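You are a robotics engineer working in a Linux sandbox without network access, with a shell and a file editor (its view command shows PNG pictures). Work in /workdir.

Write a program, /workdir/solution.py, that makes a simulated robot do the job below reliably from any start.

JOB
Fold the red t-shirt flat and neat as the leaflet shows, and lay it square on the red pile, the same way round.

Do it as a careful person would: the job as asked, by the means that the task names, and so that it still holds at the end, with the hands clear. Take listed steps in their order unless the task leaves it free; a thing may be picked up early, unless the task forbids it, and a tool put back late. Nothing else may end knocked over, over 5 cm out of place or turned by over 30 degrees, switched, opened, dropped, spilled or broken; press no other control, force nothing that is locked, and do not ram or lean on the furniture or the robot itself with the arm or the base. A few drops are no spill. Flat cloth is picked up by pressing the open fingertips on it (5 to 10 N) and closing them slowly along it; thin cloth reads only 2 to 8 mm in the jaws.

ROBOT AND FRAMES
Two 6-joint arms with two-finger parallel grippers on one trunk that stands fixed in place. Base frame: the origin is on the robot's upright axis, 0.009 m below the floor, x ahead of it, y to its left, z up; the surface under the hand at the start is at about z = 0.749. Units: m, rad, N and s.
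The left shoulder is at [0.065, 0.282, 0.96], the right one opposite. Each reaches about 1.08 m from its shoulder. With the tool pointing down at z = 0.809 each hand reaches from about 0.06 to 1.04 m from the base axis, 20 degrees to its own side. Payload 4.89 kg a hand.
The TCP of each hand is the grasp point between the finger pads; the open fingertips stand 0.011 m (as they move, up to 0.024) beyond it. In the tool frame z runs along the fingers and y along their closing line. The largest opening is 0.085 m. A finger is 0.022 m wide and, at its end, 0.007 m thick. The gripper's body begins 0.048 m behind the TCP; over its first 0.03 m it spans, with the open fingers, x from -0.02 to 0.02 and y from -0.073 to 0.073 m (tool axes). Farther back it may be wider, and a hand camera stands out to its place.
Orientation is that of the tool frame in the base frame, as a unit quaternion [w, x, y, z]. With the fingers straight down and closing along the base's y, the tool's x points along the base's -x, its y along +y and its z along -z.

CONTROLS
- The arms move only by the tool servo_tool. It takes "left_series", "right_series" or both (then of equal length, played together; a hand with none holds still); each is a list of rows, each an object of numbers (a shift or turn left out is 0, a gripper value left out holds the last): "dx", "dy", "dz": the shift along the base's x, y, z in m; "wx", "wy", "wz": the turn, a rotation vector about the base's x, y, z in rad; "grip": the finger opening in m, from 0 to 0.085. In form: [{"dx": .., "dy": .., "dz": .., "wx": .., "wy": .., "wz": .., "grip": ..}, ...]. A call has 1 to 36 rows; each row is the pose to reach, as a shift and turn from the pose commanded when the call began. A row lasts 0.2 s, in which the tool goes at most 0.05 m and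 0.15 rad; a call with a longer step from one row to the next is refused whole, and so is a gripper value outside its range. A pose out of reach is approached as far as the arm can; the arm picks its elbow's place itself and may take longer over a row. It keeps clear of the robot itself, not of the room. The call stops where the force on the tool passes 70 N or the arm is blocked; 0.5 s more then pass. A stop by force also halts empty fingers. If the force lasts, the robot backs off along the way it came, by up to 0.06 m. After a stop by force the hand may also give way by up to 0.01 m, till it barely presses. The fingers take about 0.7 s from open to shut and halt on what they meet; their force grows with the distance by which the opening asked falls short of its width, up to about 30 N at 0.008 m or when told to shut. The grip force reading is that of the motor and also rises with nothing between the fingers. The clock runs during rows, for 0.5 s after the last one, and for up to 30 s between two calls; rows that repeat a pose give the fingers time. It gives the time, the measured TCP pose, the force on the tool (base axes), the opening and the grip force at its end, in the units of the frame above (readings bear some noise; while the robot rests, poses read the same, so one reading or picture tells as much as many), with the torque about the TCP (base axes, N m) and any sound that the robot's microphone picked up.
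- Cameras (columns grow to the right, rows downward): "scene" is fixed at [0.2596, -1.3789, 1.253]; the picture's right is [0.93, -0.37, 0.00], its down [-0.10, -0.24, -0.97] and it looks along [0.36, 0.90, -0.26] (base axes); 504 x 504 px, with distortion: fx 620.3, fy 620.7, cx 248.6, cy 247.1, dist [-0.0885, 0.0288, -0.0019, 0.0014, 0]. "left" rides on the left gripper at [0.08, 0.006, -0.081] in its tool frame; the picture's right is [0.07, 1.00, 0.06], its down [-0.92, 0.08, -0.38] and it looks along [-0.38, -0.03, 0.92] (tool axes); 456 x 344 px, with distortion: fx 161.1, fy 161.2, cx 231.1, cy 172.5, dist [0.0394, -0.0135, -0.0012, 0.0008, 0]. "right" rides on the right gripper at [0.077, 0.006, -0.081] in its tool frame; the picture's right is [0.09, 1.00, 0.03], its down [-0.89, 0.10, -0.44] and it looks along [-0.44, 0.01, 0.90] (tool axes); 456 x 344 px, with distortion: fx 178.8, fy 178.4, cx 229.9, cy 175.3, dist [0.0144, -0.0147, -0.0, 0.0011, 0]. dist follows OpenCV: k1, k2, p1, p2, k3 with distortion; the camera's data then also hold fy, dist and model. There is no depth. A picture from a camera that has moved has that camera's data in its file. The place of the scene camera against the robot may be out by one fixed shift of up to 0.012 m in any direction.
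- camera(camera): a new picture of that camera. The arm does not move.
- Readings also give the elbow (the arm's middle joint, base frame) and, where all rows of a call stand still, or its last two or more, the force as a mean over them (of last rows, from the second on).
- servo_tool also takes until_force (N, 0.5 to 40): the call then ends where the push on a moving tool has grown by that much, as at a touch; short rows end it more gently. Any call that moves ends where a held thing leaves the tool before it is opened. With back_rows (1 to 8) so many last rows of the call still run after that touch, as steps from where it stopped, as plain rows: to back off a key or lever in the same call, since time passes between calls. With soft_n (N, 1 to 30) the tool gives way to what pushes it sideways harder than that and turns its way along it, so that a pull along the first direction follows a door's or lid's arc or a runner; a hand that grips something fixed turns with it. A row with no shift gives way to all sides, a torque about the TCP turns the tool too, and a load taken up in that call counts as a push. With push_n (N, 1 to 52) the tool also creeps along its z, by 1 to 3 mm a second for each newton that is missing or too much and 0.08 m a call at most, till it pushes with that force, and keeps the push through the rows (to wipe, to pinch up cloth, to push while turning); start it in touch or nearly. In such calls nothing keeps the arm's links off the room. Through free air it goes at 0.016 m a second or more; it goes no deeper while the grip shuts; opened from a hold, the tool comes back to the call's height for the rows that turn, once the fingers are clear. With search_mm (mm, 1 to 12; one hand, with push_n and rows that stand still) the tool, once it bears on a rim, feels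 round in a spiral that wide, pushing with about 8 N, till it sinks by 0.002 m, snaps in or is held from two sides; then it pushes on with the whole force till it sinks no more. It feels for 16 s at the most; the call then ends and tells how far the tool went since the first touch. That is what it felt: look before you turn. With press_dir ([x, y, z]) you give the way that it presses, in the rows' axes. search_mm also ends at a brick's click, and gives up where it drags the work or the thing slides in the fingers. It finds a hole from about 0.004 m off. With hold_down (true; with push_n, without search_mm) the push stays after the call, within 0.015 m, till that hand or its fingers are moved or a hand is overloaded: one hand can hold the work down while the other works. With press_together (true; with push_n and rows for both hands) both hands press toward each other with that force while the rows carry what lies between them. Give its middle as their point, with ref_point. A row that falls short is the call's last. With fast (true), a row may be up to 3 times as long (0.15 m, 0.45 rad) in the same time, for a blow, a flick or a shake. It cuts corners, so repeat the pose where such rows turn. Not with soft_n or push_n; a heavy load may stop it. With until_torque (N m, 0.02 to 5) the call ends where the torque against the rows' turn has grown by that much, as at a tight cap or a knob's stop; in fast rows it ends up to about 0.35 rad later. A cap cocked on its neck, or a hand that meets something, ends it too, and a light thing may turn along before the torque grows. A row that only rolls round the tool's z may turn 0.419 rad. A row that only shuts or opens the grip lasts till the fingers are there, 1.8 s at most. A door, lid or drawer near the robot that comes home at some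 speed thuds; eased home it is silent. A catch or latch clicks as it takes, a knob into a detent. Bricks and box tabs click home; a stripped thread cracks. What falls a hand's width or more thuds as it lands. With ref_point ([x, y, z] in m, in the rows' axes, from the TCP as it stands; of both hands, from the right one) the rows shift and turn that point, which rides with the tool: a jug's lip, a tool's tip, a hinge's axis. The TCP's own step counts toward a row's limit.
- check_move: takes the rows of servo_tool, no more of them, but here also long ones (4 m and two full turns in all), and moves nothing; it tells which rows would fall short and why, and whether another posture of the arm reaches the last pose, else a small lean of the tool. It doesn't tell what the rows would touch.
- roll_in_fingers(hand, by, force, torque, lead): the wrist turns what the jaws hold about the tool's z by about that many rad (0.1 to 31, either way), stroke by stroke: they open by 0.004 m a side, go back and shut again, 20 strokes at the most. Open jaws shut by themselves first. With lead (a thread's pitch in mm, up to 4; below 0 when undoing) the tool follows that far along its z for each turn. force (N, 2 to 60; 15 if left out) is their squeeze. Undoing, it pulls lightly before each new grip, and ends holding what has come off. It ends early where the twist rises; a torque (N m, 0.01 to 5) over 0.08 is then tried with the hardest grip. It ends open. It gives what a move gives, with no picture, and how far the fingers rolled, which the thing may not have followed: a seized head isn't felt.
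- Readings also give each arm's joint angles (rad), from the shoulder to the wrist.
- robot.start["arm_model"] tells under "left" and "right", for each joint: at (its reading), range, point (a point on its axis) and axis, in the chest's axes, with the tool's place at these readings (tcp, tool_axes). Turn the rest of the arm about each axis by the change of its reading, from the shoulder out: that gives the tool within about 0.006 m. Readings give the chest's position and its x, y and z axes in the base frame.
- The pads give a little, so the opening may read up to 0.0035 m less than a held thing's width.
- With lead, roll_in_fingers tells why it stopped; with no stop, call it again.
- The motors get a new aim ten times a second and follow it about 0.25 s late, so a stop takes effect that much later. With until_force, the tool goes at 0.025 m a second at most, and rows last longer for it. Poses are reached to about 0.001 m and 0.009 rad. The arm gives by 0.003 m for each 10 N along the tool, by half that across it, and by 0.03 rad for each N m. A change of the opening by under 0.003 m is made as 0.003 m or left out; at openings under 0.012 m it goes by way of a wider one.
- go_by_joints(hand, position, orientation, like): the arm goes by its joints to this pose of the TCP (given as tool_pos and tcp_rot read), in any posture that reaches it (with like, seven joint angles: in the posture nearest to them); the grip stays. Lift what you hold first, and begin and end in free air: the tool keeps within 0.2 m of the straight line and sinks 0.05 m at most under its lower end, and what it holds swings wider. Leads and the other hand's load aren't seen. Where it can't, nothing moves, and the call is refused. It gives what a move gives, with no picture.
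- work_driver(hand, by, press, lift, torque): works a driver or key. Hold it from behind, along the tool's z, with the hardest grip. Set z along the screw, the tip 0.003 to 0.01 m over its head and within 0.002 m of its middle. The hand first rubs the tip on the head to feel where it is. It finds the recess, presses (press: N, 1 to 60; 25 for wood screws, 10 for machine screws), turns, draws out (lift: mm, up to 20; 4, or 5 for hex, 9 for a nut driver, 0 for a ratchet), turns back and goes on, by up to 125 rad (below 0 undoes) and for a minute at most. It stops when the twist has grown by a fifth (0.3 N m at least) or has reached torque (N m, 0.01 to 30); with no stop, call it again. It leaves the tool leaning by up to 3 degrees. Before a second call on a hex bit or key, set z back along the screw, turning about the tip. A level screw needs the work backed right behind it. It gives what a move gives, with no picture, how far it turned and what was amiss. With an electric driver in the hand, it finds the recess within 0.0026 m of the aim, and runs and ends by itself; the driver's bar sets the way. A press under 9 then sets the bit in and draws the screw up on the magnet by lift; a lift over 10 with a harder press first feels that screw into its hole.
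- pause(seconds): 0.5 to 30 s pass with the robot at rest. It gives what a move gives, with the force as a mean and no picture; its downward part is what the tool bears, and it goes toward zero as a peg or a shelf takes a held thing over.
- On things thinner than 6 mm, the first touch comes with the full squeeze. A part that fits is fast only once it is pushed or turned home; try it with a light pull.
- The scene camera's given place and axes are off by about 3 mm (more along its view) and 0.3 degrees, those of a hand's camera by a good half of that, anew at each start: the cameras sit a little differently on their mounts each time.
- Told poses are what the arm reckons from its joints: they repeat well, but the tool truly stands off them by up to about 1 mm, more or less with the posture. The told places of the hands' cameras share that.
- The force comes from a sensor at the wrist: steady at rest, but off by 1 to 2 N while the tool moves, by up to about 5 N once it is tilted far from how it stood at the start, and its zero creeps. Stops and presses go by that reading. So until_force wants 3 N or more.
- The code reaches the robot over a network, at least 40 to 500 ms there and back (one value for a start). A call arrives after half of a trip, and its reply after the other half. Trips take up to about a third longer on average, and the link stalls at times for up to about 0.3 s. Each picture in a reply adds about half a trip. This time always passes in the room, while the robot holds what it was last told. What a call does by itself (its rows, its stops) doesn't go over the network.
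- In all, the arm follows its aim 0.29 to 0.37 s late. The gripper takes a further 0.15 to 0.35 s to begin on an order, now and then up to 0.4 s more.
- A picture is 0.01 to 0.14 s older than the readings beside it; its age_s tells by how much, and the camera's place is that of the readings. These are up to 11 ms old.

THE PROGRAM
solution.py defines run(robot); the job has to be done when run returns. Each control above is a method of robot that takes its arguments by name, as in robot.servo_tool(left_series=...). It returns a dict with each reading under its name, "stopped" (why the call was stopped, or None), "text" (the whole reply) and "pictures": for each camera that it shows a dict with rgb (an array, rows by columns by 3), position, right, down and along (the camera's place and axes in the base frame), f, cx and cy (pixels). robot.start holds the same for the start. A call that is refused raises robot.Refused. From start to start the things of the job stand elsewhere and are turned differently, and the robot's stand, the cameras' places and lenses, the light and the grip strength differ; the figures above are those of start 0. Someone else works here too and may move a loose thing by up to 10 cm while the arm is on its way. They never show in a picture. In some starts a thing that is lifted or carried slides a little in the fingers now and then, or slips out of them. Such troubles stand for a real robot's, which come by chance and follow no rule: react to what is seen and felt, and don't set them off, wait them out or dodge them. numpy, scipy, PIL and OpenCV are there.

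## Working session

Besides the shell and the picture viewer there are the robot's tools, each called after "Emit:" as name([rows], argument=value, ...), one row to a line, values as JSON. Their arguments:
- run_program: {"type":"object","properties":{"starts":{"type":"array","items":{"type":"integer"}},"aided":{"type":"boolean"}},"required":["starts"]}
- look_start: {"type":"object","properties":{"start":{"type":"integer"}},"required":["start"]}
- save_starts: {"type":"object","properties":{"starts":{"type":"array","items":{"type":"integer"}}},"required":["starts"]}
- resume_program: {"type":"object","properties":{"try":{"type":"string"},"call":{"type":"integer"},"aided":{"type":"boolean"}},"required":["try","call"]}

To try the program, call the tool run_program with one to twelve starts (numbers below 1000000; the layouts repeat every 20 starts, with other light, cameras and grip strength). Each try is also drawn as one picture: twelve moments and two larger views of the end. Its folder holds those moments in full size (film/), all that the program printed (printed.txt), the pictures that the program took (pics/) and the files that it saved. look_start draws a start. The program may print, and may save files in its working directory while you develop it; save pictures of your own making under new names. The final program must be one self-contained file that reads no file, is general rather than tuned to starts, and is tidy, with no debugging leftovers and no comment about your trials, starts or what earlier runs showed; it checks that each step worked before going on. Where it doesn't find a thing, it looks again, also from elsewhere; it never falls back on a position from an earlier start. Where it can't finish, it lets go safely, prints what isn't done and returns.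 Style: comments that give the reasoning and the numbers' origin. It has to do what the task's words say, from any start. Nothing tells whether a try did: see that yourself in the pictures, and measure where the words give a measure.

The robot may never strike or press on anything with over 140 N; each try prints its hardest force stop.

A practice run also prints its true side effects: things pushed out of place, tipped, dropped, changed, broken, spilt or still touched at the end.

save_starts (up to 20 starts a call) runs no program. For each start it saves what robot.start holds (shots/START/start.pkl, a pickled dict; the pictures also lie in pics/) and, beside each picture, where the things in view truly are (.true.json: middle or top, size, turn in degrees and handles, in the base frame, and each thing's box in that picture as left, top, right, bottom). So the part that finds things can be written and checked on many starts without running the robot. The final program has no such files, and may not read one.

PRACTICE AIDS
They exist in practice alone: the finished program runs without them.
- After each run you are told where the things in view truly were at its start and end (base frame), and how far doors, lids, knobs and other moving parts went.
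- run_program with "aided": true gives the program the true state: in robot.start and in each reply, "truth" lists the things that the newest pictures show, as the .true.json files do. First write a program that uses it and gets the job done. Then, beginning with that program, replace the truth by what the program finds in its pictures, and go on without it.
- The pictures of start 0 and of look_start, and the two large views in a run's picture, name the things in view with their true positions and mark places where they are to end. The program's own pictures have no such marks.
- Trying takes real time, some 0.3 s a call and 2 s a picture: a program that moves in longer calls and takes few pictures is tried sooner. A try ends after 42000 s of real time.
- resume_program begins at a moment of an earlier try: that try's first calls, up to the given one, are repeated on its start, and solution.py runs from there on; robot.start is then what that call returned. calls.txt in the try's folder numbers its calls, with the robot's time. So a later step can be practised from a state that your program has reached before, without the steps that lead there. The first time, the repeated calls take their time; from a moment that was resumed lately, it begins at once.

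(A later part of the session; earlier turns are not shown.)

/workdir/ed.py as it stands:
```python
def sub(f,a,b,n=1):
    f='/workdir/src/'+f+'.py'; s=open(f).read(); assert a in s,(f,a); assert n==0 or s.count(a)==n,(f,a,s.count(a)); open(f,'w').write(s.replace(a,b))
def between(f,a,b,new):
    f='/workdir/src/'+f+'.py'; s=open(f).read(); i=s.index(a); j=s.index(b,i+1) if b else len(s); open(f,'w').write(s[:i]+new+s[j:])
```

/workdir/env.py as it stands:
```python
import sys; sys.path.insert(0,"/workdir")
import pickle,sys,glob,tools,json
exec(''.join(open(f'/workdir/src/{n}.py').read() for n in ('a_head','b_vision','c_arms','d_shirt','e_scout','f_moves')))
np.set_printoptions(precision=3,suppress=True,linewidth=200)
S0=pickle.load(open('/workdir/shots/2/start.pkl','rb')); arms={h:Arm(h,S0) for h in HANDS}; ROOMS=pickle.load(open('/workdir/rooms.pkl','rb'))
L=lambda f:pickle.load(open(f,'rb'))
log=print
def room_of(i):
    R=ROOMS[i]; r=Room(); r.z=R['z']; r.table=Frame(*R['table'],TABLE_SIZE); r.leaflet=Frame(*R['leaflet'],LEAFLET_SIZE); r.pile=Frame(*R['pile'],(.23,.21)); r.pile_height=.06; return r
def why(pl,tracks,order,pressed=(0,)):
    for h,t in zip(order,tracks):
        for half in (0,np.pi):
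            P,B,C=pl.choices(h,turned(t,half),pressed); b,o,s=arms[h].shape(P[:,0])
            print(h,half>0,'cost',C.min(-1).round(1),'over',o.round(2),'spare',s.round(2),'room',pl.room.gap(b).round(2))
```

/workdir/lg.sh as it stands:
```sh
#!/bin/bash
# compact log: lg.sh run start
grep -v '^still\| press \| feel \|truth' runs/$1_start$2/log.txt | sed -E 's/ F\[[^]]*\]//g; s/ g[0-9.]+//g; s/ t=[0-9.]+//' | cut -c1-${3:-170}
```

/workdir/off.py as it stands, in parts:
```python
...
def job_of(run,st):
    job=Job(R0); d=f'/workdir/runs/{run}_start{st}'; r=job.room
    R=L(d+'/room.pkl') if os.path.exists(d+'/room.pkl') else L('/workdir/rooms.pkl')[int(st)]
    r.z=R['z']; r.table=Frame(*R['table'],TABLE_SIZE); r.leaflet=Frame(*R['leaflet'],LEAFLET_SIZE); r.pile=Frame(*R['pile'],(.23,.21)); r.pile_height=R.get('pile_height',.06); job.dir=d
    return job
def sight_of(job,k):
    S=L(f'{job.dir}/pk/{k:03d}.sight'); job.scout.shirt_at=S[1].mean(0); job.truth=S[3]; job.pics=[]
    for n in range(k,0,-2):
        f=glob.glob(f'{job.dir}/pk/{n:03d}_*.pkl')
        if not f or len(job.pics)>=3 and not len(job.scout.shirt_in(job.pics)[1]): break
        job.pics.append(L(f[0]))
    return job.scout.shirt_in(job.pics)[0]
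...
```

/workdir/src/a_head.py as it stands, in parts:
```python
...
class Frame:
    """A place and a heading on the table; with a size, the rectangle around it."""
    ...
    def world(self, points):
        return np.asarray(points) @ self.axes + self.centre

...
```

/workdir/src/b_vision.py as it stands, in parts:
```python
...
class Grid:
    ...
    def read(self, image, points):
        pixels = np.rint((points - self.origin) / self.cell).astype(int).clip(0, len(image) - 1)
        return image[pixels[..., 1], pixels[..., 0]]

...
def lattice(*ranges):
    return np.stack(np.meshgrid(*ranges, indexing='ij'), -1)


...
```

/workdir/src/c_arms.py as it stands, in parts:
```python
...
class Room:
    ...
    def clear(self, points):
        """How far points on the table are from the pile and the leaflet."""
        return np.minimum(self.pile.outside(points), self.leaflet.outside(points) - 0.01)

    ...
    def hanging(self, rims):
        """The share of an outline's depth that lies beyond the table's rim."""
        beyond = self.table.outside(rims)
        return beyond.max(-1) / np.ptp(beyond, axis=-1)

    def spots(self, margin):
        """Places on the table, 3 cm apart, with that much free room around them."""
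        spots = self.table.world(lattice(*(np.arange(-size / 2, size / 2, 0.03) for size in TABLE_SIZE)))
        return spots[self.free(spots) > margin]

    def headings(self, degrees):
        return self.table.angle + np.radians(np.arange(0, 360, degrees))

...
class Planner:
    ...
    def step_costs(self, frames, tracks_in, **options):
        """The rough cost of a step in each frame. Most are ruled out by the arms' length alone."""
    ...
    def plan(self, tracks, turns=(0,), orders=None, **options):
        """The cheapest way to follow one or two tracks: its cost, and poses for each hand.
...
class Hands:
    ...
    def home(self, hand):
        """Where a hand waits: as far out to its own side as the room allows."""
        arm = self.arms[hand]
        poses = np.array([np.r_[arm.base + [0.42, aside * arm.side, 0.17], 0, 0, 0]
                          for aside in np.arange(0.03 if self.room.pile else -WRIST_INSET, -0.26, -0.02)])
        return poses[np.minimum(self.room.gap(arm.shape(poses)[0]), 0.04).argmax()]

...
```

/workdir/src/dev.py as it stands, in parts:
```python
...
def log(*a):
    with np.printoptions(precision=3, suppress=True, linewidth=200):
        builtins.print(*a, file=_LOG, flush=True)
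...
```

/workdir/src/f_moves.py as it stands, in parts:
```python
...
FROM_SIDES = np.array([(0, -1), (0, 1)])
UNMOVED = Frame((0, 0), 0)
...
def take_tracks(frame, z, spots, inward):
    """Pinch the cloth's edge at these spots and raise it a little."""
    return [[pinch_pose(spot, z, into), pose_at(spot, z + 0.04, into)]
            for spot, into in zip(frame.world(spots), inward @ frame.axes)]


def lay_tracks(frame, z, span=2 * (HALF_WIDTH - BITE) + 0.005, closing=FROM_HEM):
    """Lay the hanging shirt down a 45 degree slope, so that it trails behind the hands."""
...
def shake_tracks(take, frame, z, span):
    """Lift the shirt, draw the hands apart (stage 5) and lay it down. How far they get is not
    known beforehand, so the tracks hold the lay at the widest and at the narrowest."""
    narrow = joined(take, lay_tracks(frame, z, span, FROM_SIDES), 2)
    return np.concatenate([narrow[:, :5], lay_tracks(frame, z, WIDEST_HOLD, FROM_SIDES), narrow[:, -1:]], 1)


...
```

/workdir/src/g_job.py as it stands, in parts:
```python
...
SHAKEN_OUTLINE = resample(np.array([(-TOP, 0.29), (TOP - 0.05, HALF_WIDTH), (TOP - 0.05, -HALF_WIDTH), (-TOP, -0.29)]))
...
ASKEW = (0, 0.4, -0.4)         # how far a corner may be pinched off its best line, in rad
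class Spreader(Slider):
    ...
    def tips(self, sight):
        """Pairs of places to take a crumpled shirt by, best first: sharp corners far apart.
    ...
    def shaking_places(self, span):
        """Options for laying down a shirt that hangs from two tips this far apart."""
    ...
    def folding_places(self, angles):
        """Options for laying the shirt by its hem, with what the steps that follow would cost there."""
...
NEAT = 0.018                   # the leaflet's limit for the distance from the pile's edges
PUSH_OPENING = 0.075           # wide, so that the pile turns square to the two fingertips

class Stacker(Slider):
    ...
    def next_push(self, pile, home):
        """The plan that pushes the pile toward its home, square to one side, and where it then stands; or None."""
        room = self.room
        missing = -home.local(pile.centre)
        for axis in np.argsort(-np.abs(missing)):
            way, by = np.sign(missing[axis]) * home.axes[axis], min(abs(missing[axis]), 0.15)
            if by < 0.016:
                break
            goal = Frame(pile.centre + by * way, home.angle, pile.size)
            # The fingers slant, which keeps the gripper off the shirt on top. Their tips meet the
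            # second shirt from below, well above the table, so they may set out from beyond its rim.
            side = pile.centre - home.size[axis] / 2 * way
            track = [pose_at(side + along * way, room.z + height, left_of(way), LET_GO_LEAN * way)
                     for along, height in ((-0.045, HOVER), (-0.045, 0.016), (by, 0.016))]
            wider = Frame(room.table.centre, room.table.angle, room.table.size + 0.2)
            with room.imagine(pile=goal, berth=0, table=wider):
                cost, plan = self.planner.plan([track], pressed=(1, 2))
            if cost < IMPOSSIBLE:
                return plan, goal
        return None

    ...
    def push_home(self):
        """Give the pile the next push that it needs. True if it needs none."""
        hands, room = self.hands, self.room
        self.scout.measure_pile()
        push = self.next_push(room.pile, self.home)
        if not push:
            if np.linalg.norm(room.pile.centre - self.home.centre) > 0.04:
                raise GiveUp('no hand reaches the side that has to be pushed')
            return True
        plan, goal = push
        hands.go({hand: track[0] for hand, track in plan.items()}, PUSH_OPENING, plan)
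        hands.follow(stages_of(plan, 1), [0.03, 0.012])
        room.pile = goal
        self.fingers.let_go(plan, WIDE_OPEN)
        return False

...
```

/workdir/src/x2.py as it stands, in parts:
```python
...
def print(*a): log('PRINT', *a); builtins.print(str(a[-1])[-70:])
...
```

```bash
cd /workdir && grep -v truth runs/041_start39/log.txt | awk '/>> put_on_pile/{p=1} p' | sed -E 's/ g[0-9.]+//g; s/ t=[0-9.]+//' | grep -v "press\|>> push" | cut -c1-170; ./lg.sh 040 207 | awk '/>> push_home/{p=1} p' | head -22; grep -B6 "putting the pile back (stopped" runs/028_start207/log.txt | cut -c1-200
```

```text
>> put_on_pile cpu=110
pile 100 [ 0.582 -0.588] 13.3 [0.229 0.209] 0.0597 []
#104 [2816 +2.0] slide r:[0.583 -0.491 0.799] F[-1.2 -4.9 9.4] w0.0861 
pile 106 [ 0.582 -0.496] 13.3 [0.229 0.209] 0.0597 []
toe 2.1 [[0, 15, 15, 15, 15, 15, 15, 15, 15, 15, 15], [18, 33, 33, 33, 33, 33, 33, 42, 33, 33, 41]]
#113 [3062 +2.8] pinch l:[0.584 -0.026 0.768] F[2.0 0.2 7.3] w0.0053 r:[0.614 -0.185 0.763] F[2.0 0.9 6.9] w0.0061 
#114 [3160 +3.2] put_on_pile l:[0.421 -0.051 1.05] F[0.3 -0.5 0.1] w0.0053 r:[0.453 -0.223 1.054] F[0.2 1.5 -0.6] w0.0061 
#115 [3353 +7.1] put_on_pile l:[0.465 -0.428 0.832] F[2.6 1.1 5.1] w0.0053 r:[0.505 -0.6 0.835] F[-1.5 2.2 0.6] w0.0057 
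#116 [3413 +2.8] let_go l:[0.446 -0.402 0.942] F[0.3 1.0 0.3] w0.03 r:[0.494 -0.615 0.956] F[-1.2 1.0 -0.5] w0.0296 
PRINT On the pile: the print is 6 mm off, the cloth juts out by 9 mm.
PRINT The shirt lies folded on the pile.
pile 124 [ 0.581 -0.486] 13.2 [0.237 0.217] 0.0847 []
#126 [3464 +4.2] push_home l:[0.577 -0.465 0.768] F[0.6 2.2 0.8] w0.0756 
#127 [3473 +2.4] let_go l:[0.57 -0.435 0.881] F[0.3 1.2 0.4] w0.0853 
pile 129 [ 0.592 -0.568] 7.1 [0.237 0.217] 0.0847 []
#131 [3484 +2.8] push_home r:[0.568 -0.466 0.768] F[-2.6 0.5 2.8] w0.0756 
#132 [3486 +2.3] let_go r:[0.561 -0.437 0.88] F[-2.3 0.7 0.2] w0.0853 
pile 134 [ 0.591 -0.569] 7.5 [0.237 0.217] 0.0847 []
#136 [3499 +2.8] push_home r:[0.567 -0.467 0.767] F[-3.0 0.8 1.5] w0.0752 
#137 [3505 +2.2] let_go r:[0.559 -0.437 0.88] F[-2.9 -0.3 0.7] w0.0853 
pile 139 [ 0.591 -0.569] 7.6 [0.237 0.217] 0.0847 []
#141 [3515 +2.8] push_home r:[0.567 -0.467 0.766] F[-4.0 0.6 2.5] w0.0752 
#142 [3517 +2.2] let_go r:[0.56 -0.437 0.88] F[-2.2 0.2 0.6] w0.0853 
pile 144 [ 0.592 -0.569] 7.5 [0.237 0.217] 0.0847 []
#146 [3526 +2.8] push_home r:[0.567 -0.467 0.768] F[-2.4 0.5 1.1] w0.0752 
#147 [3527 +2.2] let_go r:[0.56 -0.437 0.88] F[-2.0 -0.1 0.9] w0.0853 
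pile 149 [ 0.592 -0.569] 7.6 [0.237 0.217] 0.0847 []
#151 [3536 +2.8] push_home r:[0.567 -0.467 0.767] F[-2.0 1.1 1.1] w0.0752 
#152 [3538 +2.2] let_go r:[0.56 -0.437 0.88] F[-1.5 0.0 0.7] w0.0853 
pile 154 [ 0.592 -0.569] 7.5 [0.237 0.217] 0.0847 []
#156 [3546 +2.8] push_home r:[0.568 -0.467 0.767] F[-2.7 0.5 1.4] w0.0752 
#157 [3548 +2.2] let_go r:[0.561 -0.438 0.881] F[-1.7 -0.4 1.4] w0.0853 
pile 159 [ 0.592 -0.569] 7.5 [0.237 0.217] 0.0847 []
#161 [3557 +2.9] push_home r:[0.568 -0.467 0.767] F[-2.7 0.3 1.4] w0.0752 
#162 [3560 +2.2] let_go r:[0.56 -0.437 0.88] F[-1.9 0.1 0.6] w0.0853 
pile 164 [ 0.591 -0.569] 7.5 [0.236 0.217] 0.0847 []
#166 [3569 +2.8] push_home r:[0.567 -0.467 0.768] F[-1.8 -0.1 0.9] w0.0752 
#167 [3571 +2.2] let_go r:[0.56 -0.438 0.88] F[-2.3 -0.5 0.7] w0.0853 
pile 169 [ 0.592 -0.569] 7.6 [0.237 0.216] 0.0847 []
#171 [3579 +2.8] push_home r:[0.568 -0.467 0.767] F[-1.7 0.5 1.6] w0.0752 
#172 [3581 +2.0] let_go r:[0.561 -0.437 0.88] F[-2.1 -0.2 0.9] w0.0853 
pile 174 [ 0.592 -0.569] 7.5 [0.237 0.217] 0.0847 []
#176 [3590 +2.8] push_home r:[0.567 -0.467 0.767] F[-2.2 0.8 1.9] w0.0752 
#177 [3591 +2.0] let_go r:[0.56 -0.438 0.88] F[-1.4 0.1 1.3] w0.0853 
pile 179 [ 0.592 -0.569] 7.5 [0.237 0.217] 0.0847 []
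>> push_home cpu=153
pile 292 [ 0.546 -0.393] -31.1 [0.245 0.269] 0.0588 [([0.561, -0.368, 0.801], -39.0), ([0.543, -0.427, 0.78], -23.0), ([0.552, -0.423, 0.759], -26.0)]
#294 [5558 +3.9] push_home l:[0.504 -0.367 0.785] w0.0756 
#295 [5560 +2.2] let_go l:[0.482 -0.354 0.902] w0.0851 
>> push_home cpu=153
pile 297 [ 0.613 -0.44 ] -34.4 [0.24  0.268] 0.0588 [([0.632, -0.415, 0.801], -40.0), ([0.609, -0.472, 0.78], -25.0), ([0.6, -0.455, 0.759], -29.0)]
#299 [5572 +3.4] push_home r:[0.662 -0.362 0.783] w0.0756 
#300 [5576 +2.2] let_go r:[0.678 -0.337 0.896] w0.0851 
>> push_home cpu=154
pile 302 [ 0.605 -0.466] -35.5 [0.23  0.226] 0.0588 [([0.612, -0.458, 0.801], -36.0), ([0.608, -0.474, 0.78], -25.0), ([0.6, -0.456, 0.759], -29.0)]
#304 [5587 +3.0] push_home r:[0.666 -0.368 0.785] w0.0752 
#305 [5590 +2.2] let_go r:[0.679 -0.346 0.902] w0.0851 
>> push_home cpu=154
pile 307 [ 0.603 -0.469] -35.0 [0.231 0.223] 0.0588 [([0.61, -0.462, 0.801], -36.0), ([0.606, -0.476, 0.78], -26.0), ([0.599, -0.458, 0.759], -29.0)]
#309 [5600 +3.0] push_home r:[0.666 -0.368 0.785] w0.0752 
#310 [5603 +2.2] let_go r:[0.68 -0.347 0.902] w0.0851 
>> push_home cpu=155
pile 312 [ 0.603 -0.469] -36.0 [0.23  0.225] 0.0588 [([0.61, -0.462, 0.801], -37.0), ([0.606, -0.476, 0.78], -26.0), ([0.599, -0.458, 0.759], -29.0)]
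#314 [5613 +3.0] push_home r:[0.667 -0.368 0.785] w0.0752 
#315 [5616 +2.2] let_go r:[0.68 -0.346 0.903] w0.0851 
>> push_home cpu=155
pile 317 [ 0.603 -0.47 ] -35.5 [0.231 0.224] 0.0588 [([0.61, -0.462, 0.801], -37.0), ([0.606, -0.476, 0.78], -26.0), ([0.599, -0.458, 0.759], -29.0)]
#250   truth [[0.789, -0.33, 0.813], [0.675, -0.481, 0.751], [0.692, -0.388, 0.827], [0.719, -0.351, 0.822]] [0.775, -0.387, 0.812] 0.848 0.3
PRINT On the pile: the print is 11 mm off, a corner juts out by 25 mm.
PRINT The shirt lies folded on the pile.
>> push_pile_back cpu=104
#252 [2457 t=640.6 +5.2] push_pile_back r:[0.663 -0.347 0.775] F[5.4 7.9 12.1] w0.0863 g4.1 
#253 [2459 t=641.8 +1.2] push_pile_back r:[0.674 -0.322 0.824] F[1.6 2.4 0.2] w0.0847 g0.0 row 3 (right hand): the held thing left the tool; the commanded 
PRINT Not done: putting the pile back (stopped in row 3 (right hand): the held thing left the tool; the commanded pose is now the measured one).
```

```bash
cd /workdir && cat roomview.py; python3 roomview.py 201 247 18 7 227 207; ./lg.sh 040 201 | grep -v "^#" | head -50
```

```text
exec(open('/workdir/env.py').read())
def view(i,extra=None):
    r=room_of(i); pl=Planner(arms,r); im=np.full((420,560,3),255,'u1'); px=lambda q:np.stack([270-np.array(q)[...,1]*250,370-np.array(q)[...,0]*250],-1).round().astype('i4')
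    g=lattice(np.arange(.1,1.3,.02),np.arange(-1.1,1.1,.02)).reshape(-1,2)
    for h,c,o in (('left',(255,120,120),0),('right',(120,120,255),2)):
        tr=np.array([[pose_at(p,r.z+.005,p-arms[h].base[:2])] for p in g]); ok=np.min([pl.choices(h,turned(tr,t),(0,))[2].min(-1)[:,0] for t in (0,np.pi)],0)<100
        for q in px(g[ok]): cv2.circle(im,tuple(q+o),1,c,-1)
    for F,c in ((r.table,(0,0,0)),(r.leaflet,(0,150,0)),(r.pile,(200,0,0))): cv2.polylines(im,[px(F.corners())],True,c,2)
    for a in arms.values(): cv2.circle(im,tuple(px(a.base[:2])),8,(0,0,0),-1)
    cv2.circle(im,tuple(px(ROOMS[i]['heap'][0])),25,(200,0,0),2); cv2.putText(im,str(i),(5,20),0,.7,(0,0,0))
    if extra: extra(im,px)
    return im
if __name__=='__main__': tools.save('v/a.png',tools.grid([view(int(i)) for i in sys.argv[1:]],3))
pile 18 [1.028 0.39 ] -174.5 [0.237 0.213] 0.06 [([1.036, 0.388, 0.796], 189.0), ([1.029, 0.389, 0.775], 190.0), ([1.025, 0.382, 0.755], 187.0)]
sight 24 [0.97  0.006] 0.0296
>> shake_out cpu=9
>> fetch cpu=9
>> bring_within_reach cpu=9
slide [0. 0.] 0.0 [-0.233 -0.279] 0.0
sight 35 [ 0.751 -0.254] 0.0305
>> shake_out cpu=18
>> fetch cpu=18
>> bring_within_reach cpu=18
slide [0. 0.] 0.0 [-0.075 -0.048] 0.0
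sight 47 [ 0.678 -0.299] 0.0317
>> shake_out cpu=20
sight 63 [ 0.736 -0.247] 0.117
>> lay_by_hem cpu=31
sight 78 [ 0.734 -0.175] 0.1672
fit [0.486 0.527] 0.01 [ 0.732 -0.173] 15.1
fit [0.486 0.367] 0.079 [ 0.712 -0.103] 14.3
fit [0.486 0.367] 0.077 [ 0.751 -0.25 ] 13.7
>> fold_side cpu=44
sight 92 [ 0.723 -0.137] 0.1299
fit [0.486 0.367] 0.05 [ 0.711 -0.108] 14.6
fit [0.486 0.367] 0.016 [ 0.731 -0.178] 15.7
>> fold_side cpu=46
>> bring_within_reach cpu=46
slide [ 0.731 -0.178] 16.0 [ 0.816 -0.202] 16.0
sight 105 [ 0.796 -0.154] 0.1336
fit [0.486 0.527] 0.082 [ 0.796 -0.136] 12.3
fit [0.486 0.367] 0.051 [ 0.793 -0.129] 14.2
fit [0.486 0.367] 0.017 [ 0.811 -0.199] 16.1
>> fold_side cpu=58
sight 119 [ 0.805 -0.2  ] 0.0936
fit [0.486 0.207] 0.013 [ 0.807 -0.199] 15.5
>> fold_hem cpu=60
>> bring_within_reach cpu=60
slide [ 0.807 -0.199] 15.0 [ 0.772 -0.119] 51.0
sight 132 [ 0.771 -0.124] 0.0934
fit [0.486 0.207] 0.012 [ 0.772 -0.123] 50.3
>> fold_hem cpu=69
sight 146 [ 0.855 -0.023] 0.047
fit [0.236 0.207] 0.015 [ 0.777 -0.119] 51.1
>> put_on_pile cpu=70
pile 148 [1.025 0.389] -173.3 [0.239 0.21 ] 0.06 [([1.036, 0.388, 0.796], 189.0), ([1.029, 0.389, 0.775], 190.0), ([1.025, 0.382, 0.755], 187.0)]
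>> bring_within_reach cpu=82
slide [ 0.777 -0.119] 51.0 [ 0.598 -0.337] 51.0
sight 161 [ 0.673 -0.24 ] 0.0471
fit [0.236 0.207] 0.015 [ 0.596 -0.336] 50.8
>> put_on_pile cpu=114
pile 163 [1.026 0.389] -173.7 [0.239 0.211] 0.06 [([1.036, 0.388, 0.796], 189.0), ([1.029, 0.389, 0.775], 190.0), ([1.025, 0.382, 0.755], 187.0)]
PRINT Not done: folding the shirt and laying it on the pile (the pile is out of reach for two hands).
```

View /workdir/v/a.png

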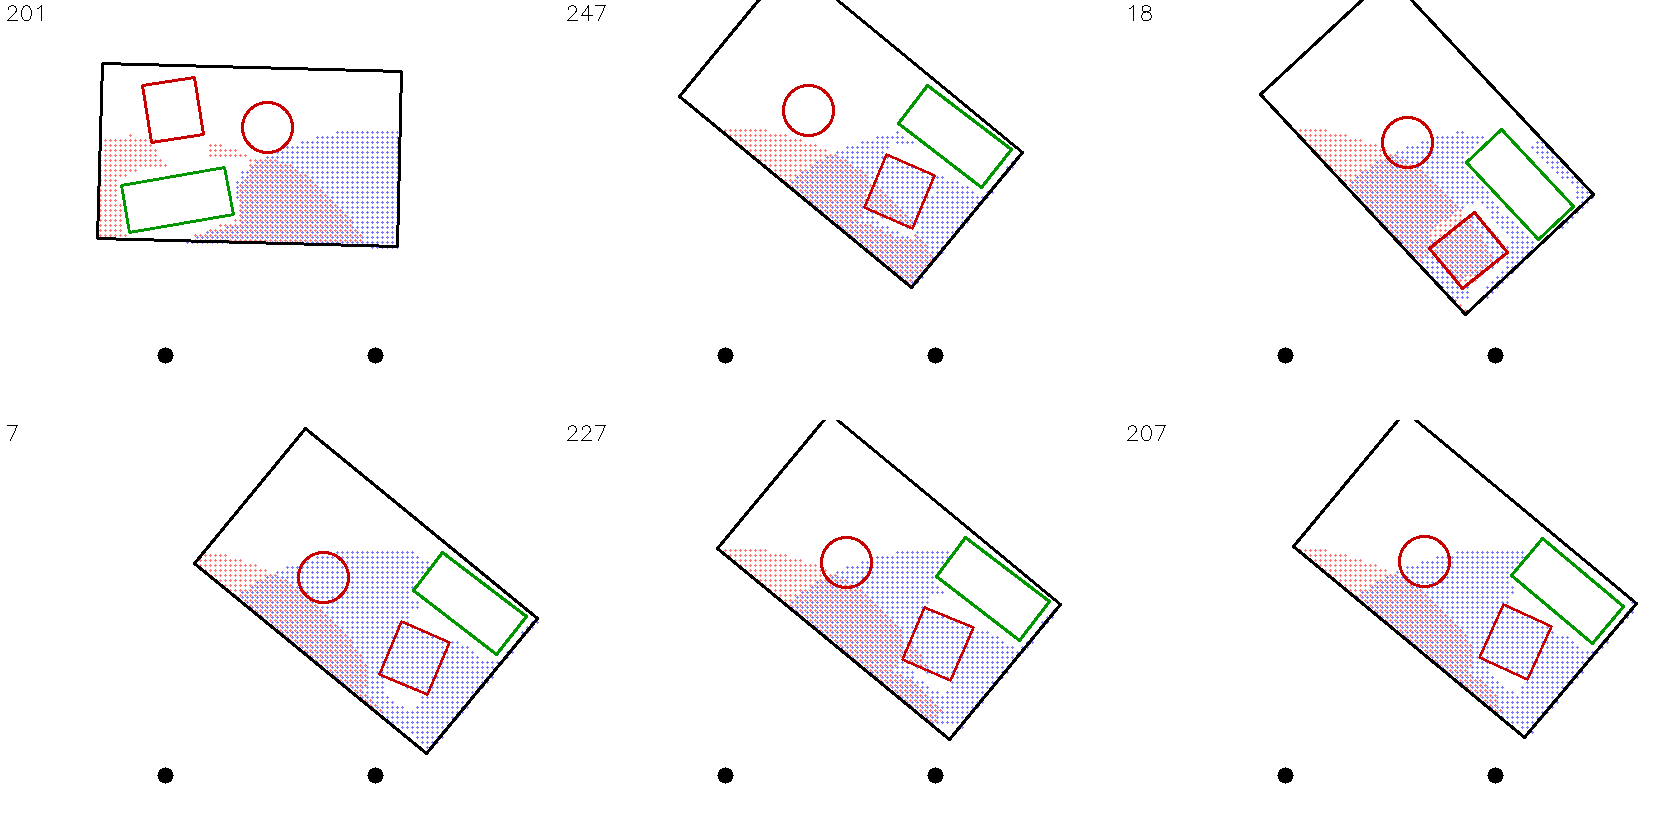

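View /workdir/runs/040_start201/film.png

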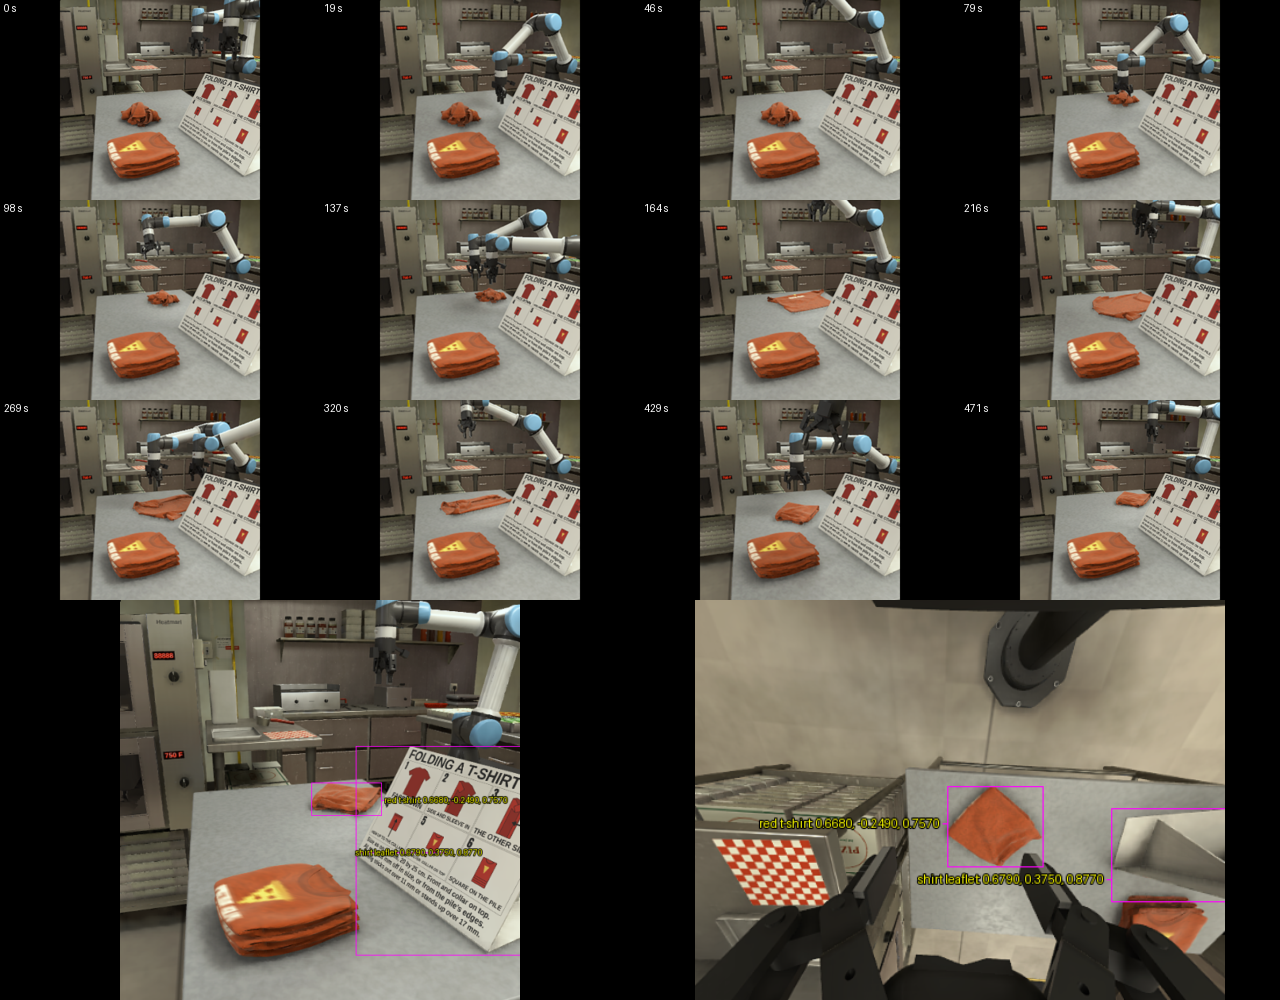

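```bash
cd /workdir && python3 - <<'EOF'
import glob,re,numpy as np
for f in sorted(glob.glob('runs/034*/log.txt')+glob.glob('runs/04*/log.txt')):
    t=open(f).read()
    if '] push_home' not in t: continue
    P=[(i,np.array([float(x) for x in re.findall(r'-?\d+\.\d*',l)[:3]])) for i,l in enumerate(t.split('\n')) if l.startswith('pile')]
    i0=[i for i,l in enumerate(t.split('\n')) if '>> push_home' in l][0]
    h=P[0][1]; a=np.radians(h[2]); R=np.array([[np.cos(a),np.sin(a)],[-np.sin(a),np.cos(a)]])
    hands=''.join(re.findall(r'\] push_home (.)',t))[:5]
    print(f[5:-8],hands,[(*np.rint(R@(p[:2]-h[:2])*1000).astype(int).tolist(),round(p[2]-h[2])) for i,p in P if i>i0][:5])
EOF
```

```text
034_start400 lrr [(-72, 62, 0), (-6, 66, 2), (-18, 11, -6), (0, 15, -5)]
040_start11 lr [(-24, 78, 1), (-33, 3, -7), (7, 14, -2)]
040_start207 lrrrr [(-87, 78, -7), (-7, 63, -10), (-4, 36, -12), (-4, 32, -11), (-4, 32, -12)]
040_start28 rrr [(-65, 105, -4), (-70, 6, -9), (7, 20, -1), (4, 3, -4)]
040_start38 rrr [(-60, 205, 1), (-71, 58, -5), (7, 69, -2), (-1, 5, -7)]
040_start7 rr [(15, 202, 1), (2, 63, -6), (3, 12, -6)]
041_start39 lrrrr [(23, 99, 0), (15, 17, -6), (14, 16, -6), (14, 16, -6), (15, 16, -6)]
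041_start419 rr [(6, 252, 0), (-5, 118, -5), (-6, 15, -5)]
041_start600 lr [(-76, 60, -3), (14, 69, 1), (1, 10, -8)]
041_start607 rr [(1, 197, -5), (-6, 61, -10), (-8, 14, -10)]
041_start608 l [(1, 65, -1), (-8, 12, -6)]
041_start609 l [(3, 57, -5), (-9, 0, -10)]
```

```bash
cd /workdir && cat > e.py <<'EOF'
from ed import *
sub('g_job','''            side = pile.centre - home.size[axis] / 2 * way
''','''            # The flanks lie 1 cm within the footprint, which goes round the shoulders.
            side = pile.centre - (home.size / 2 - (0, 0.01))[axis] * way
''')
sub('g_job','''        push = self.next_push(room.pile, self.home)
        if not push:
            if np.linalg.norm(room.pile.centre - self.home.centre) > 0.04:
''','''        off = np.linalg.norm(room.pile.centre - self.home.centre)
        push = off > IN_PLACE / 2 and self.next_push(room.pile, self.home)
        if not push:
            if off > IN_PLACE:
''')
sub('g_job','''PUSH_OPENING = 0.075 ''','''IN_PLACE = 0.044               # the task allows 5 cm; the cameras may err by the rest
PUSH_OPENING = 0.075 ''')
EOF
python3 e.py; python3 sights.py 7 0.42 0.003 'runs/040_start247/pk/*.sight'
cat > t13.py <<'EOF'
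from off import *
job=job_of('040',247); sp=job.spreader; pl=sp.planner; z=job.room.z
for span in (.33,.45,.55):
    o=sp.shaking_places(span); o.sort(key=lambda o:o[0]+o[1]); print(span,len(o),[(round(a,1),round(b,1),f.centre.round(2),round(np.degrees(f.angle))) for a,b,f in o[:4]])
for k in (62,76,90):
    s=sight_of(job,k)
    print(k,[(spots.round(2).tolist(),round(pl.plan(take_tracks(UNMOVED,z,spots,inw),turns=ASKEW)[0],1)) for spots,inw in sp.tips(s)[:4]])
EOF
python3 t13.py
```

```text
0.33 1 [(np.float64(4.7), np.float64(46.9), array([0.86, 0.11]), 170)]
0.45 2 [(np.float64(4.0), np.float64(46.9), array([0.86, 0.11]), 170), (np.float64(5.6), np.float64(46.6), array([0.88, 0.13]), 170)]
0.55 1 [(np.float64(4.6), np.float64(46.9), array([0.86, 0.11]), 170)]
62 [([[1.02, 0.31], [0.81, -0.0]], np.float64(2.1)), ([[0.85, -0.03], [1.02, 0.31]], np.float64(2.1)), ([[1.0, 0.31], [0.81, -0.0]], np.float64(0.2)), ([[0.85, -0.03], [1.0, 0.31]], np.float64(0.2))]
76 [([[1.02, 0.31], [0.7, 0.03]], np.float64(2.8)), ([[1.02, 0.31], [0.74, 0.1]], np.float64(2.8)), ([[1.01, 0.29], [0.7, 0.03]], np.float64(1.6)), ([[0.87, 0.04], [1.02, 0.31]], np.float64(3.0))]
90 [([[0.82, -0.09], [1.02, 0.31]], np.float64(3.6)), ([[1.02, 0.31], [0.71, 0.04]], np.float64(2.1)), ([[1.02, 0.31], [0.77, -0.03]], np.float64(2.1)), ([[1.02, 0.31], [0.75, 0.14]], np.float64(2.8))]
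```

View /workdir/v/a.png

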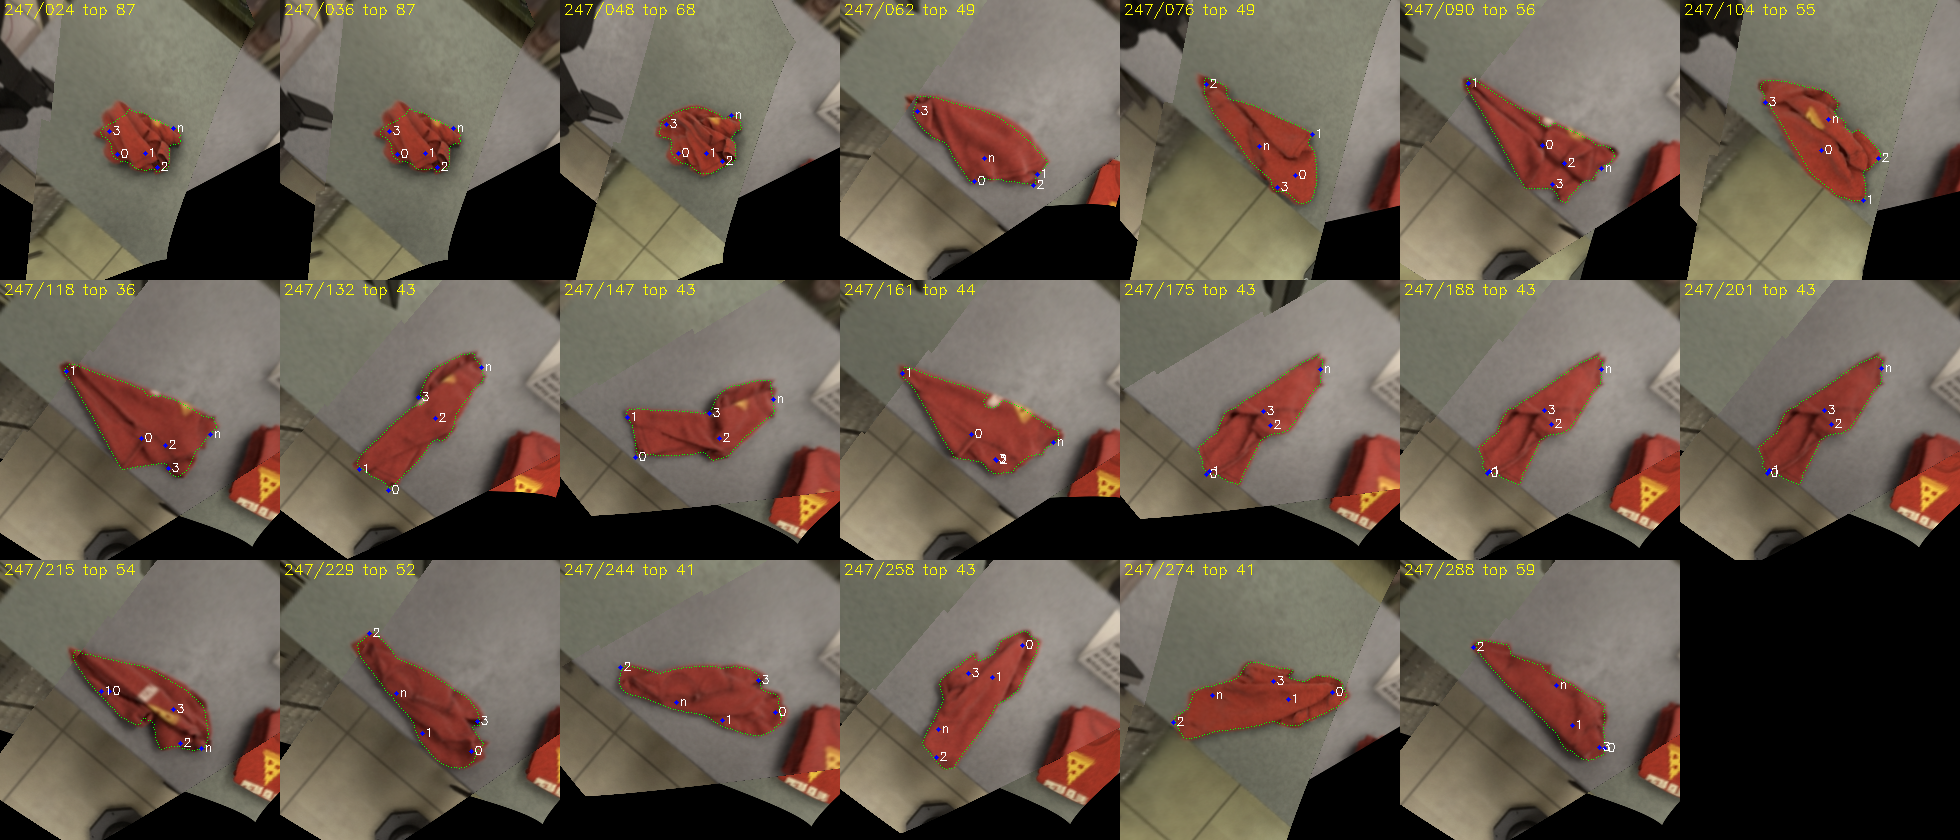

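```bash
cd /workdir && cat > t13.py <<'EOF'
from off import *
import off
job=job_of('040',247); sp=job.spreader; pl=sp.planner; r=job.room; z=r.z
s=sight_of(job,76); spots,inw=sp.tips(s)[0]; take=take_tracks(UNMOVED,z,spots,inw)
f=sp.shaking_places(.4)[0][2]
for o in (1,-1):
    T=shake_tracks(take[::o],f,z,.4)
    print([round(pl.plan(T[:,:k],turns=ASKEW)[0],1) for k in range(2,11)])
# all frames regardless of outline
fr=[Frame(c,a) for a in np.radians(np.arange(90,271,15)) for c in lattice(np.arange(.6,1,.03),np.arange(-.2,.5,.03)).reshape(-1,2)]
for span in (.3,.45,.56):
  c=pl.step_costs(fr,lambda f,z:lay_tracks(f,z,span,FROM_SIDES),pressed=())
  R=[(round(float(r.hanging(f.world(SHAKEN_OUTLINE))),2),round(float(r.clear(f.world(SHAKEN_OUTLINE)).min()),3),round(float(k),1),f.centre.round(2).tolist(),round(np.degrees(f.angle))) for f,k in zip(fr,c) if k<100]
  print(span,sorted([x for x in R if x[1]>0])[:8])
o=sp.folding_places(r.headings(15)); o.sort(key=lambda o:o[0]+o[1]); print(len(o),[(round(a,1),round(b,1),f.centre.round(2),round(np.degrees(f.angle))) for a,b,f in o[:4]])
EOF
python3 t13.py; sed -n 140,250p src/b_vision.py
```

```text
[np.float64(2.8), np.float64(3.1), np.float64(4.4), np.float64(107.5), np.float64(107.5), np.float64(107.5), np.float64(107.5), np.float64(107.5), np.float64(107.5)]
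[np.float64(2.8), np.float64(2.8), np.float64(2.8), np.float64(2.9), np.float64(2.8), np.float64(2.8), np.float64(5.5), np.float64(402.1), np.float64(402.1)]
0.3 [(0.16, 0.014, 2.2, [0.66, -0.17], 150), (0.2, 0.002, 1.8, [0.66, -0.14], 150), (0.22, 0.001, 4.3, [0.84, 0.04], 180), (0.25, 0.021, 3.8, [0.84, 0.13], 150), (0.28, 0.042, 3.4, [0.84, 0.16], 150), (0.29, 0.022, 2.5, [0.81, 0.07], 180), (0.3, 0.003, 2.5, [0.81, 0.1], 165), (0.3, 0.015, 4.2, [0.84, 0.13], 165)]
0.45 [(0.16, 0.014, 2.5, [0.66, -0.17], 150), (0.17, 0.006, 1.7, [0.63, -0.2], 150), (0.2, 0.002, 3.0, [0.66, -0.14], 150), (0.25, 0.03, 3.9, [0.84, 0.07], 180), (0.28, 0.059, 3.6, [0.84, 0.1], 180), (0.29, 0.022, 2.9, [0.81, 0.07], 180), (0.3, 0.003, 3.1, [0.81, 0.1], 165), (0.3, 0.015, 3.9, [0.84, 0.13], 165)]
0.56 [(0.16, 0.014, 1.8, [0.66, -0.17], 150), (0.17, 0.006, 1.8, [0.63, -0.2], 150), (0.2, 0.002, 2.0, [0.66, -0.14], 150), (0.3, 0.003, 2.9, [0.81, 0.1], 165), (0.3, 0.015, 4.5, [0.84, 0.13], 165), (0.31, 0.001, 2.8, [0.78, 0.07], 165), (0.31, 0.088, 3.7, [0.84, 0.13], 180), (0.32, 0.014, 3.2, [0.78, 0.07], 180)]
6 [(np.float64(3.0), np.float64(57.5), array([0.81, 0.07]), 155), (np.float64(3.2), np.float64(57.3), array([0.83, 0.09]), 155), (np.float64(5.0), np.float64(57.5), array([0.83, 0.09]), 245), (np.float64(4.6), np.float64(59.8), array([0.81, 0.07]), 140)]
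        level = cv2.GaussianBlur(np.log(colours + 10), (0, 0), 1.0)
        gy, gx = np.gradient(level, axis=(0, 1))
        tensor = np.stack([(gx * gx).sum(-1), (gx * gy).sum(-1), (gy * gy).sum(-1)], -1)
        tensor /= (tensor[..., 0] + tensor[..., 2] + 0.03 ** 2)[..., None]
        total = total + tensor * shown[..., None]
        count = count + shown
    return (total / np.maximum(count, 2)[..., None]).astype(np.float32)


def edges_across(tensor, angle):
    """How much more the edges run across this heading than along it."""
    return (tensor[..., 0] - tensor[..., 2]) * np.cos(2 * angle) + 2 * tensor[..., 1] * np.sin(2 * angle)


def lattice(*ranges):
    return np.stack(np.meshgrid(*ranges, indexing='ij'), -1)


def find_table(pictures, z, on_table):
    """The table's rectangle: of those around a point on it, the one with most edge under its rim.

    Its first axis is the short one and points away from the robot.
    """
    grid = Grid(on_table, 1.1, 0.005)
    tensor = edge_tensor(grid, pictures, z)
    steps = np.arange(-220, 221) * grid.cell
    deep, wide = np.rint(np.array(TABLE_SIZE) / 2 / grid.cell).astype(int)
    cells = lattice(steps, steps)
    around_point = (np.abs(cells) < np.array(TABLE_SIZE) / 2 - 0.05).all(-1)

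    def best_at(angle):
        frame = Frame(on_table, angle)
        across = edges_across(grid.read(tensor, frame.world(cells)), angle)
        long_rim = ndimage.uniform_filter1d(across, 2 * wide, axis=1) * wide
        short_rim = -ndimage.uniform_filter1d(across, 2 * deep, axis=0) * deep
        score = (np.roll(long_rim, deep, 0) + np.roll(long_rim, -deep, 0)
                 + np.roll(short_rim, wide, 1) + np.roll(short_rim, -wide, 1)) * around_point
        k = np.unravel_index(score.argmax(), score.shape)
        return score[k], angle, frame.world(cells[k])

    rough = max(best_at(a)[:2] for a in np.radians(np.arange(-90, 90, 1.5)))[1]
    _, angle, centre = max((best_at(rough + a) for a in np.radians(np.arange(-1, 1.1, 0.25))),
                           key=lambda found: found[0])
    return Frame(centre, angle if heading(angle) @ centre > 0 else wrap(angle + np.pi), TABLE_SIZE)


def bare_table(grid, pictures, z, table):
    """Cells that most pictures show as smooth and of the table's grey."""
    within = table.outside(grid.xy) < -0.01
    votes = np.zeros(within.shape)
    for picture in pictures:
        colours, shown = grid.draw(picture, z)
        if (shown & within).mean() > 0.3 * within.mean():
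            level = np.log(cv2.GaussianBlur(balanced(colours, shown & within), (0, 0), 0.8))
            spread = cv2.morphologyEx(level, cv2.MORPH_GRADIENT, np.ones((7, 7))).max(-1)
            plain = shown & (spread < 0.16) & (np.abs(level).max(-1) < 0.3)
            plain = ndimage.binary_dilation(ndimage.binary_opening(plain, iterations=4), np.ones((7, 7)))
            votes += shown * (plain - 0.45)
    return votes >= 0


def find_leaflet(pictures, z, table):
    """The leaflet's footprint, its first axis pointing from its face to its back, or None.

    It stands where neither bare table nor cloth is seen; the four edges of its leaning face
    then fix it.
    """
    grid = Grid(table.centre, 0.75, 0.005)
    within = table.outside(grid.xy) < 0
    shirts = ndimage.binary_opening(cloth_from_above(grid, pictures, z, within)[0], iterations=8)
    covered = within & ~bare_table(grid, pictures, z, table) & ~ndimage.binary_dilation(shirts, iterations=5)
    levels = np.linspace(0, 1, 7)
    tensors = [edge_tensor(grid, pictures, z + f * LEAFLET_HEIGHT) for f in levels]
    depth, width = LEAFLET_SIZE
    along = np.linspace(-0.48, 0.48, 15) * width
    area = lattice(np.linspace(-0.45, 0.3, 5) * depth, along[::2]).reshape(-1, 2)
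    centres = grid.xy[ndimage.uniform_filter(covered.astype(float), 25) > 0.7]
    best = (0, None)
    for angle in np.radians(np.arange(0, 360, 2.5)):
        turn = Frame((0, 0), angle)
        cover = grid.read(covered, centres[:, None] + turn.world(area)).mean(1)
        likely, score = centres[cover > 0.75], 30 * cover[cover > 0.75]
        if not len(likely):
            continue
        for f, tensor in zip(levels, tensors):
            back = f * LEAFLET_LEAN - depth / 2
            if f in (0, 1):
                offsets, strength = [(back, a) for a in along], edges_across(tensor, angle)
            else:
                offsets, strength = [(back, -width / 2), (back, width / 2)], tensor[..., 0] + tensor[..., 2]
            score += grid.read(strength, likely[:, None] + turn.world(offsets)).sum(1)
        if score.max() > best[0]:
            best = (score.max(), Frame(likely[score.argmax()], angle, LEAFLET_SIZE))
    return best[1]


def find_shirts(pictures, z, table=None):
    """Rough middles of the two largest masses of cloth, the pile last: it shows the whole print.

    Until the table is known, two pictures must agree, which rules out red things in the room.
    """
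    grid = Grid((0.75, 0), 0.9, 0.004)
    if table:
        within, agreeing = table.outside(grid.xy) < 0.02, 1
    else:
        within, agreeing = (grid.xy[..., 0] > 0.2) & (np.linalg.norm(grid.xy, axis=-1) < 1.35), 2
    common, count, printed = cloth_from_above(grid, pictures, z + 0.02, within)
    found = blobs(ndimage.binary_opening(common & (count >= agreeing), iterations=4), 0.014 / grid.cell ** 2)
    found = sorted(sorted(found, key=np.sum)[-2:], key=lambda blob: printed[:, blob].mean())
    return [grid.xy[blob].mean(0) for blob in found]
```

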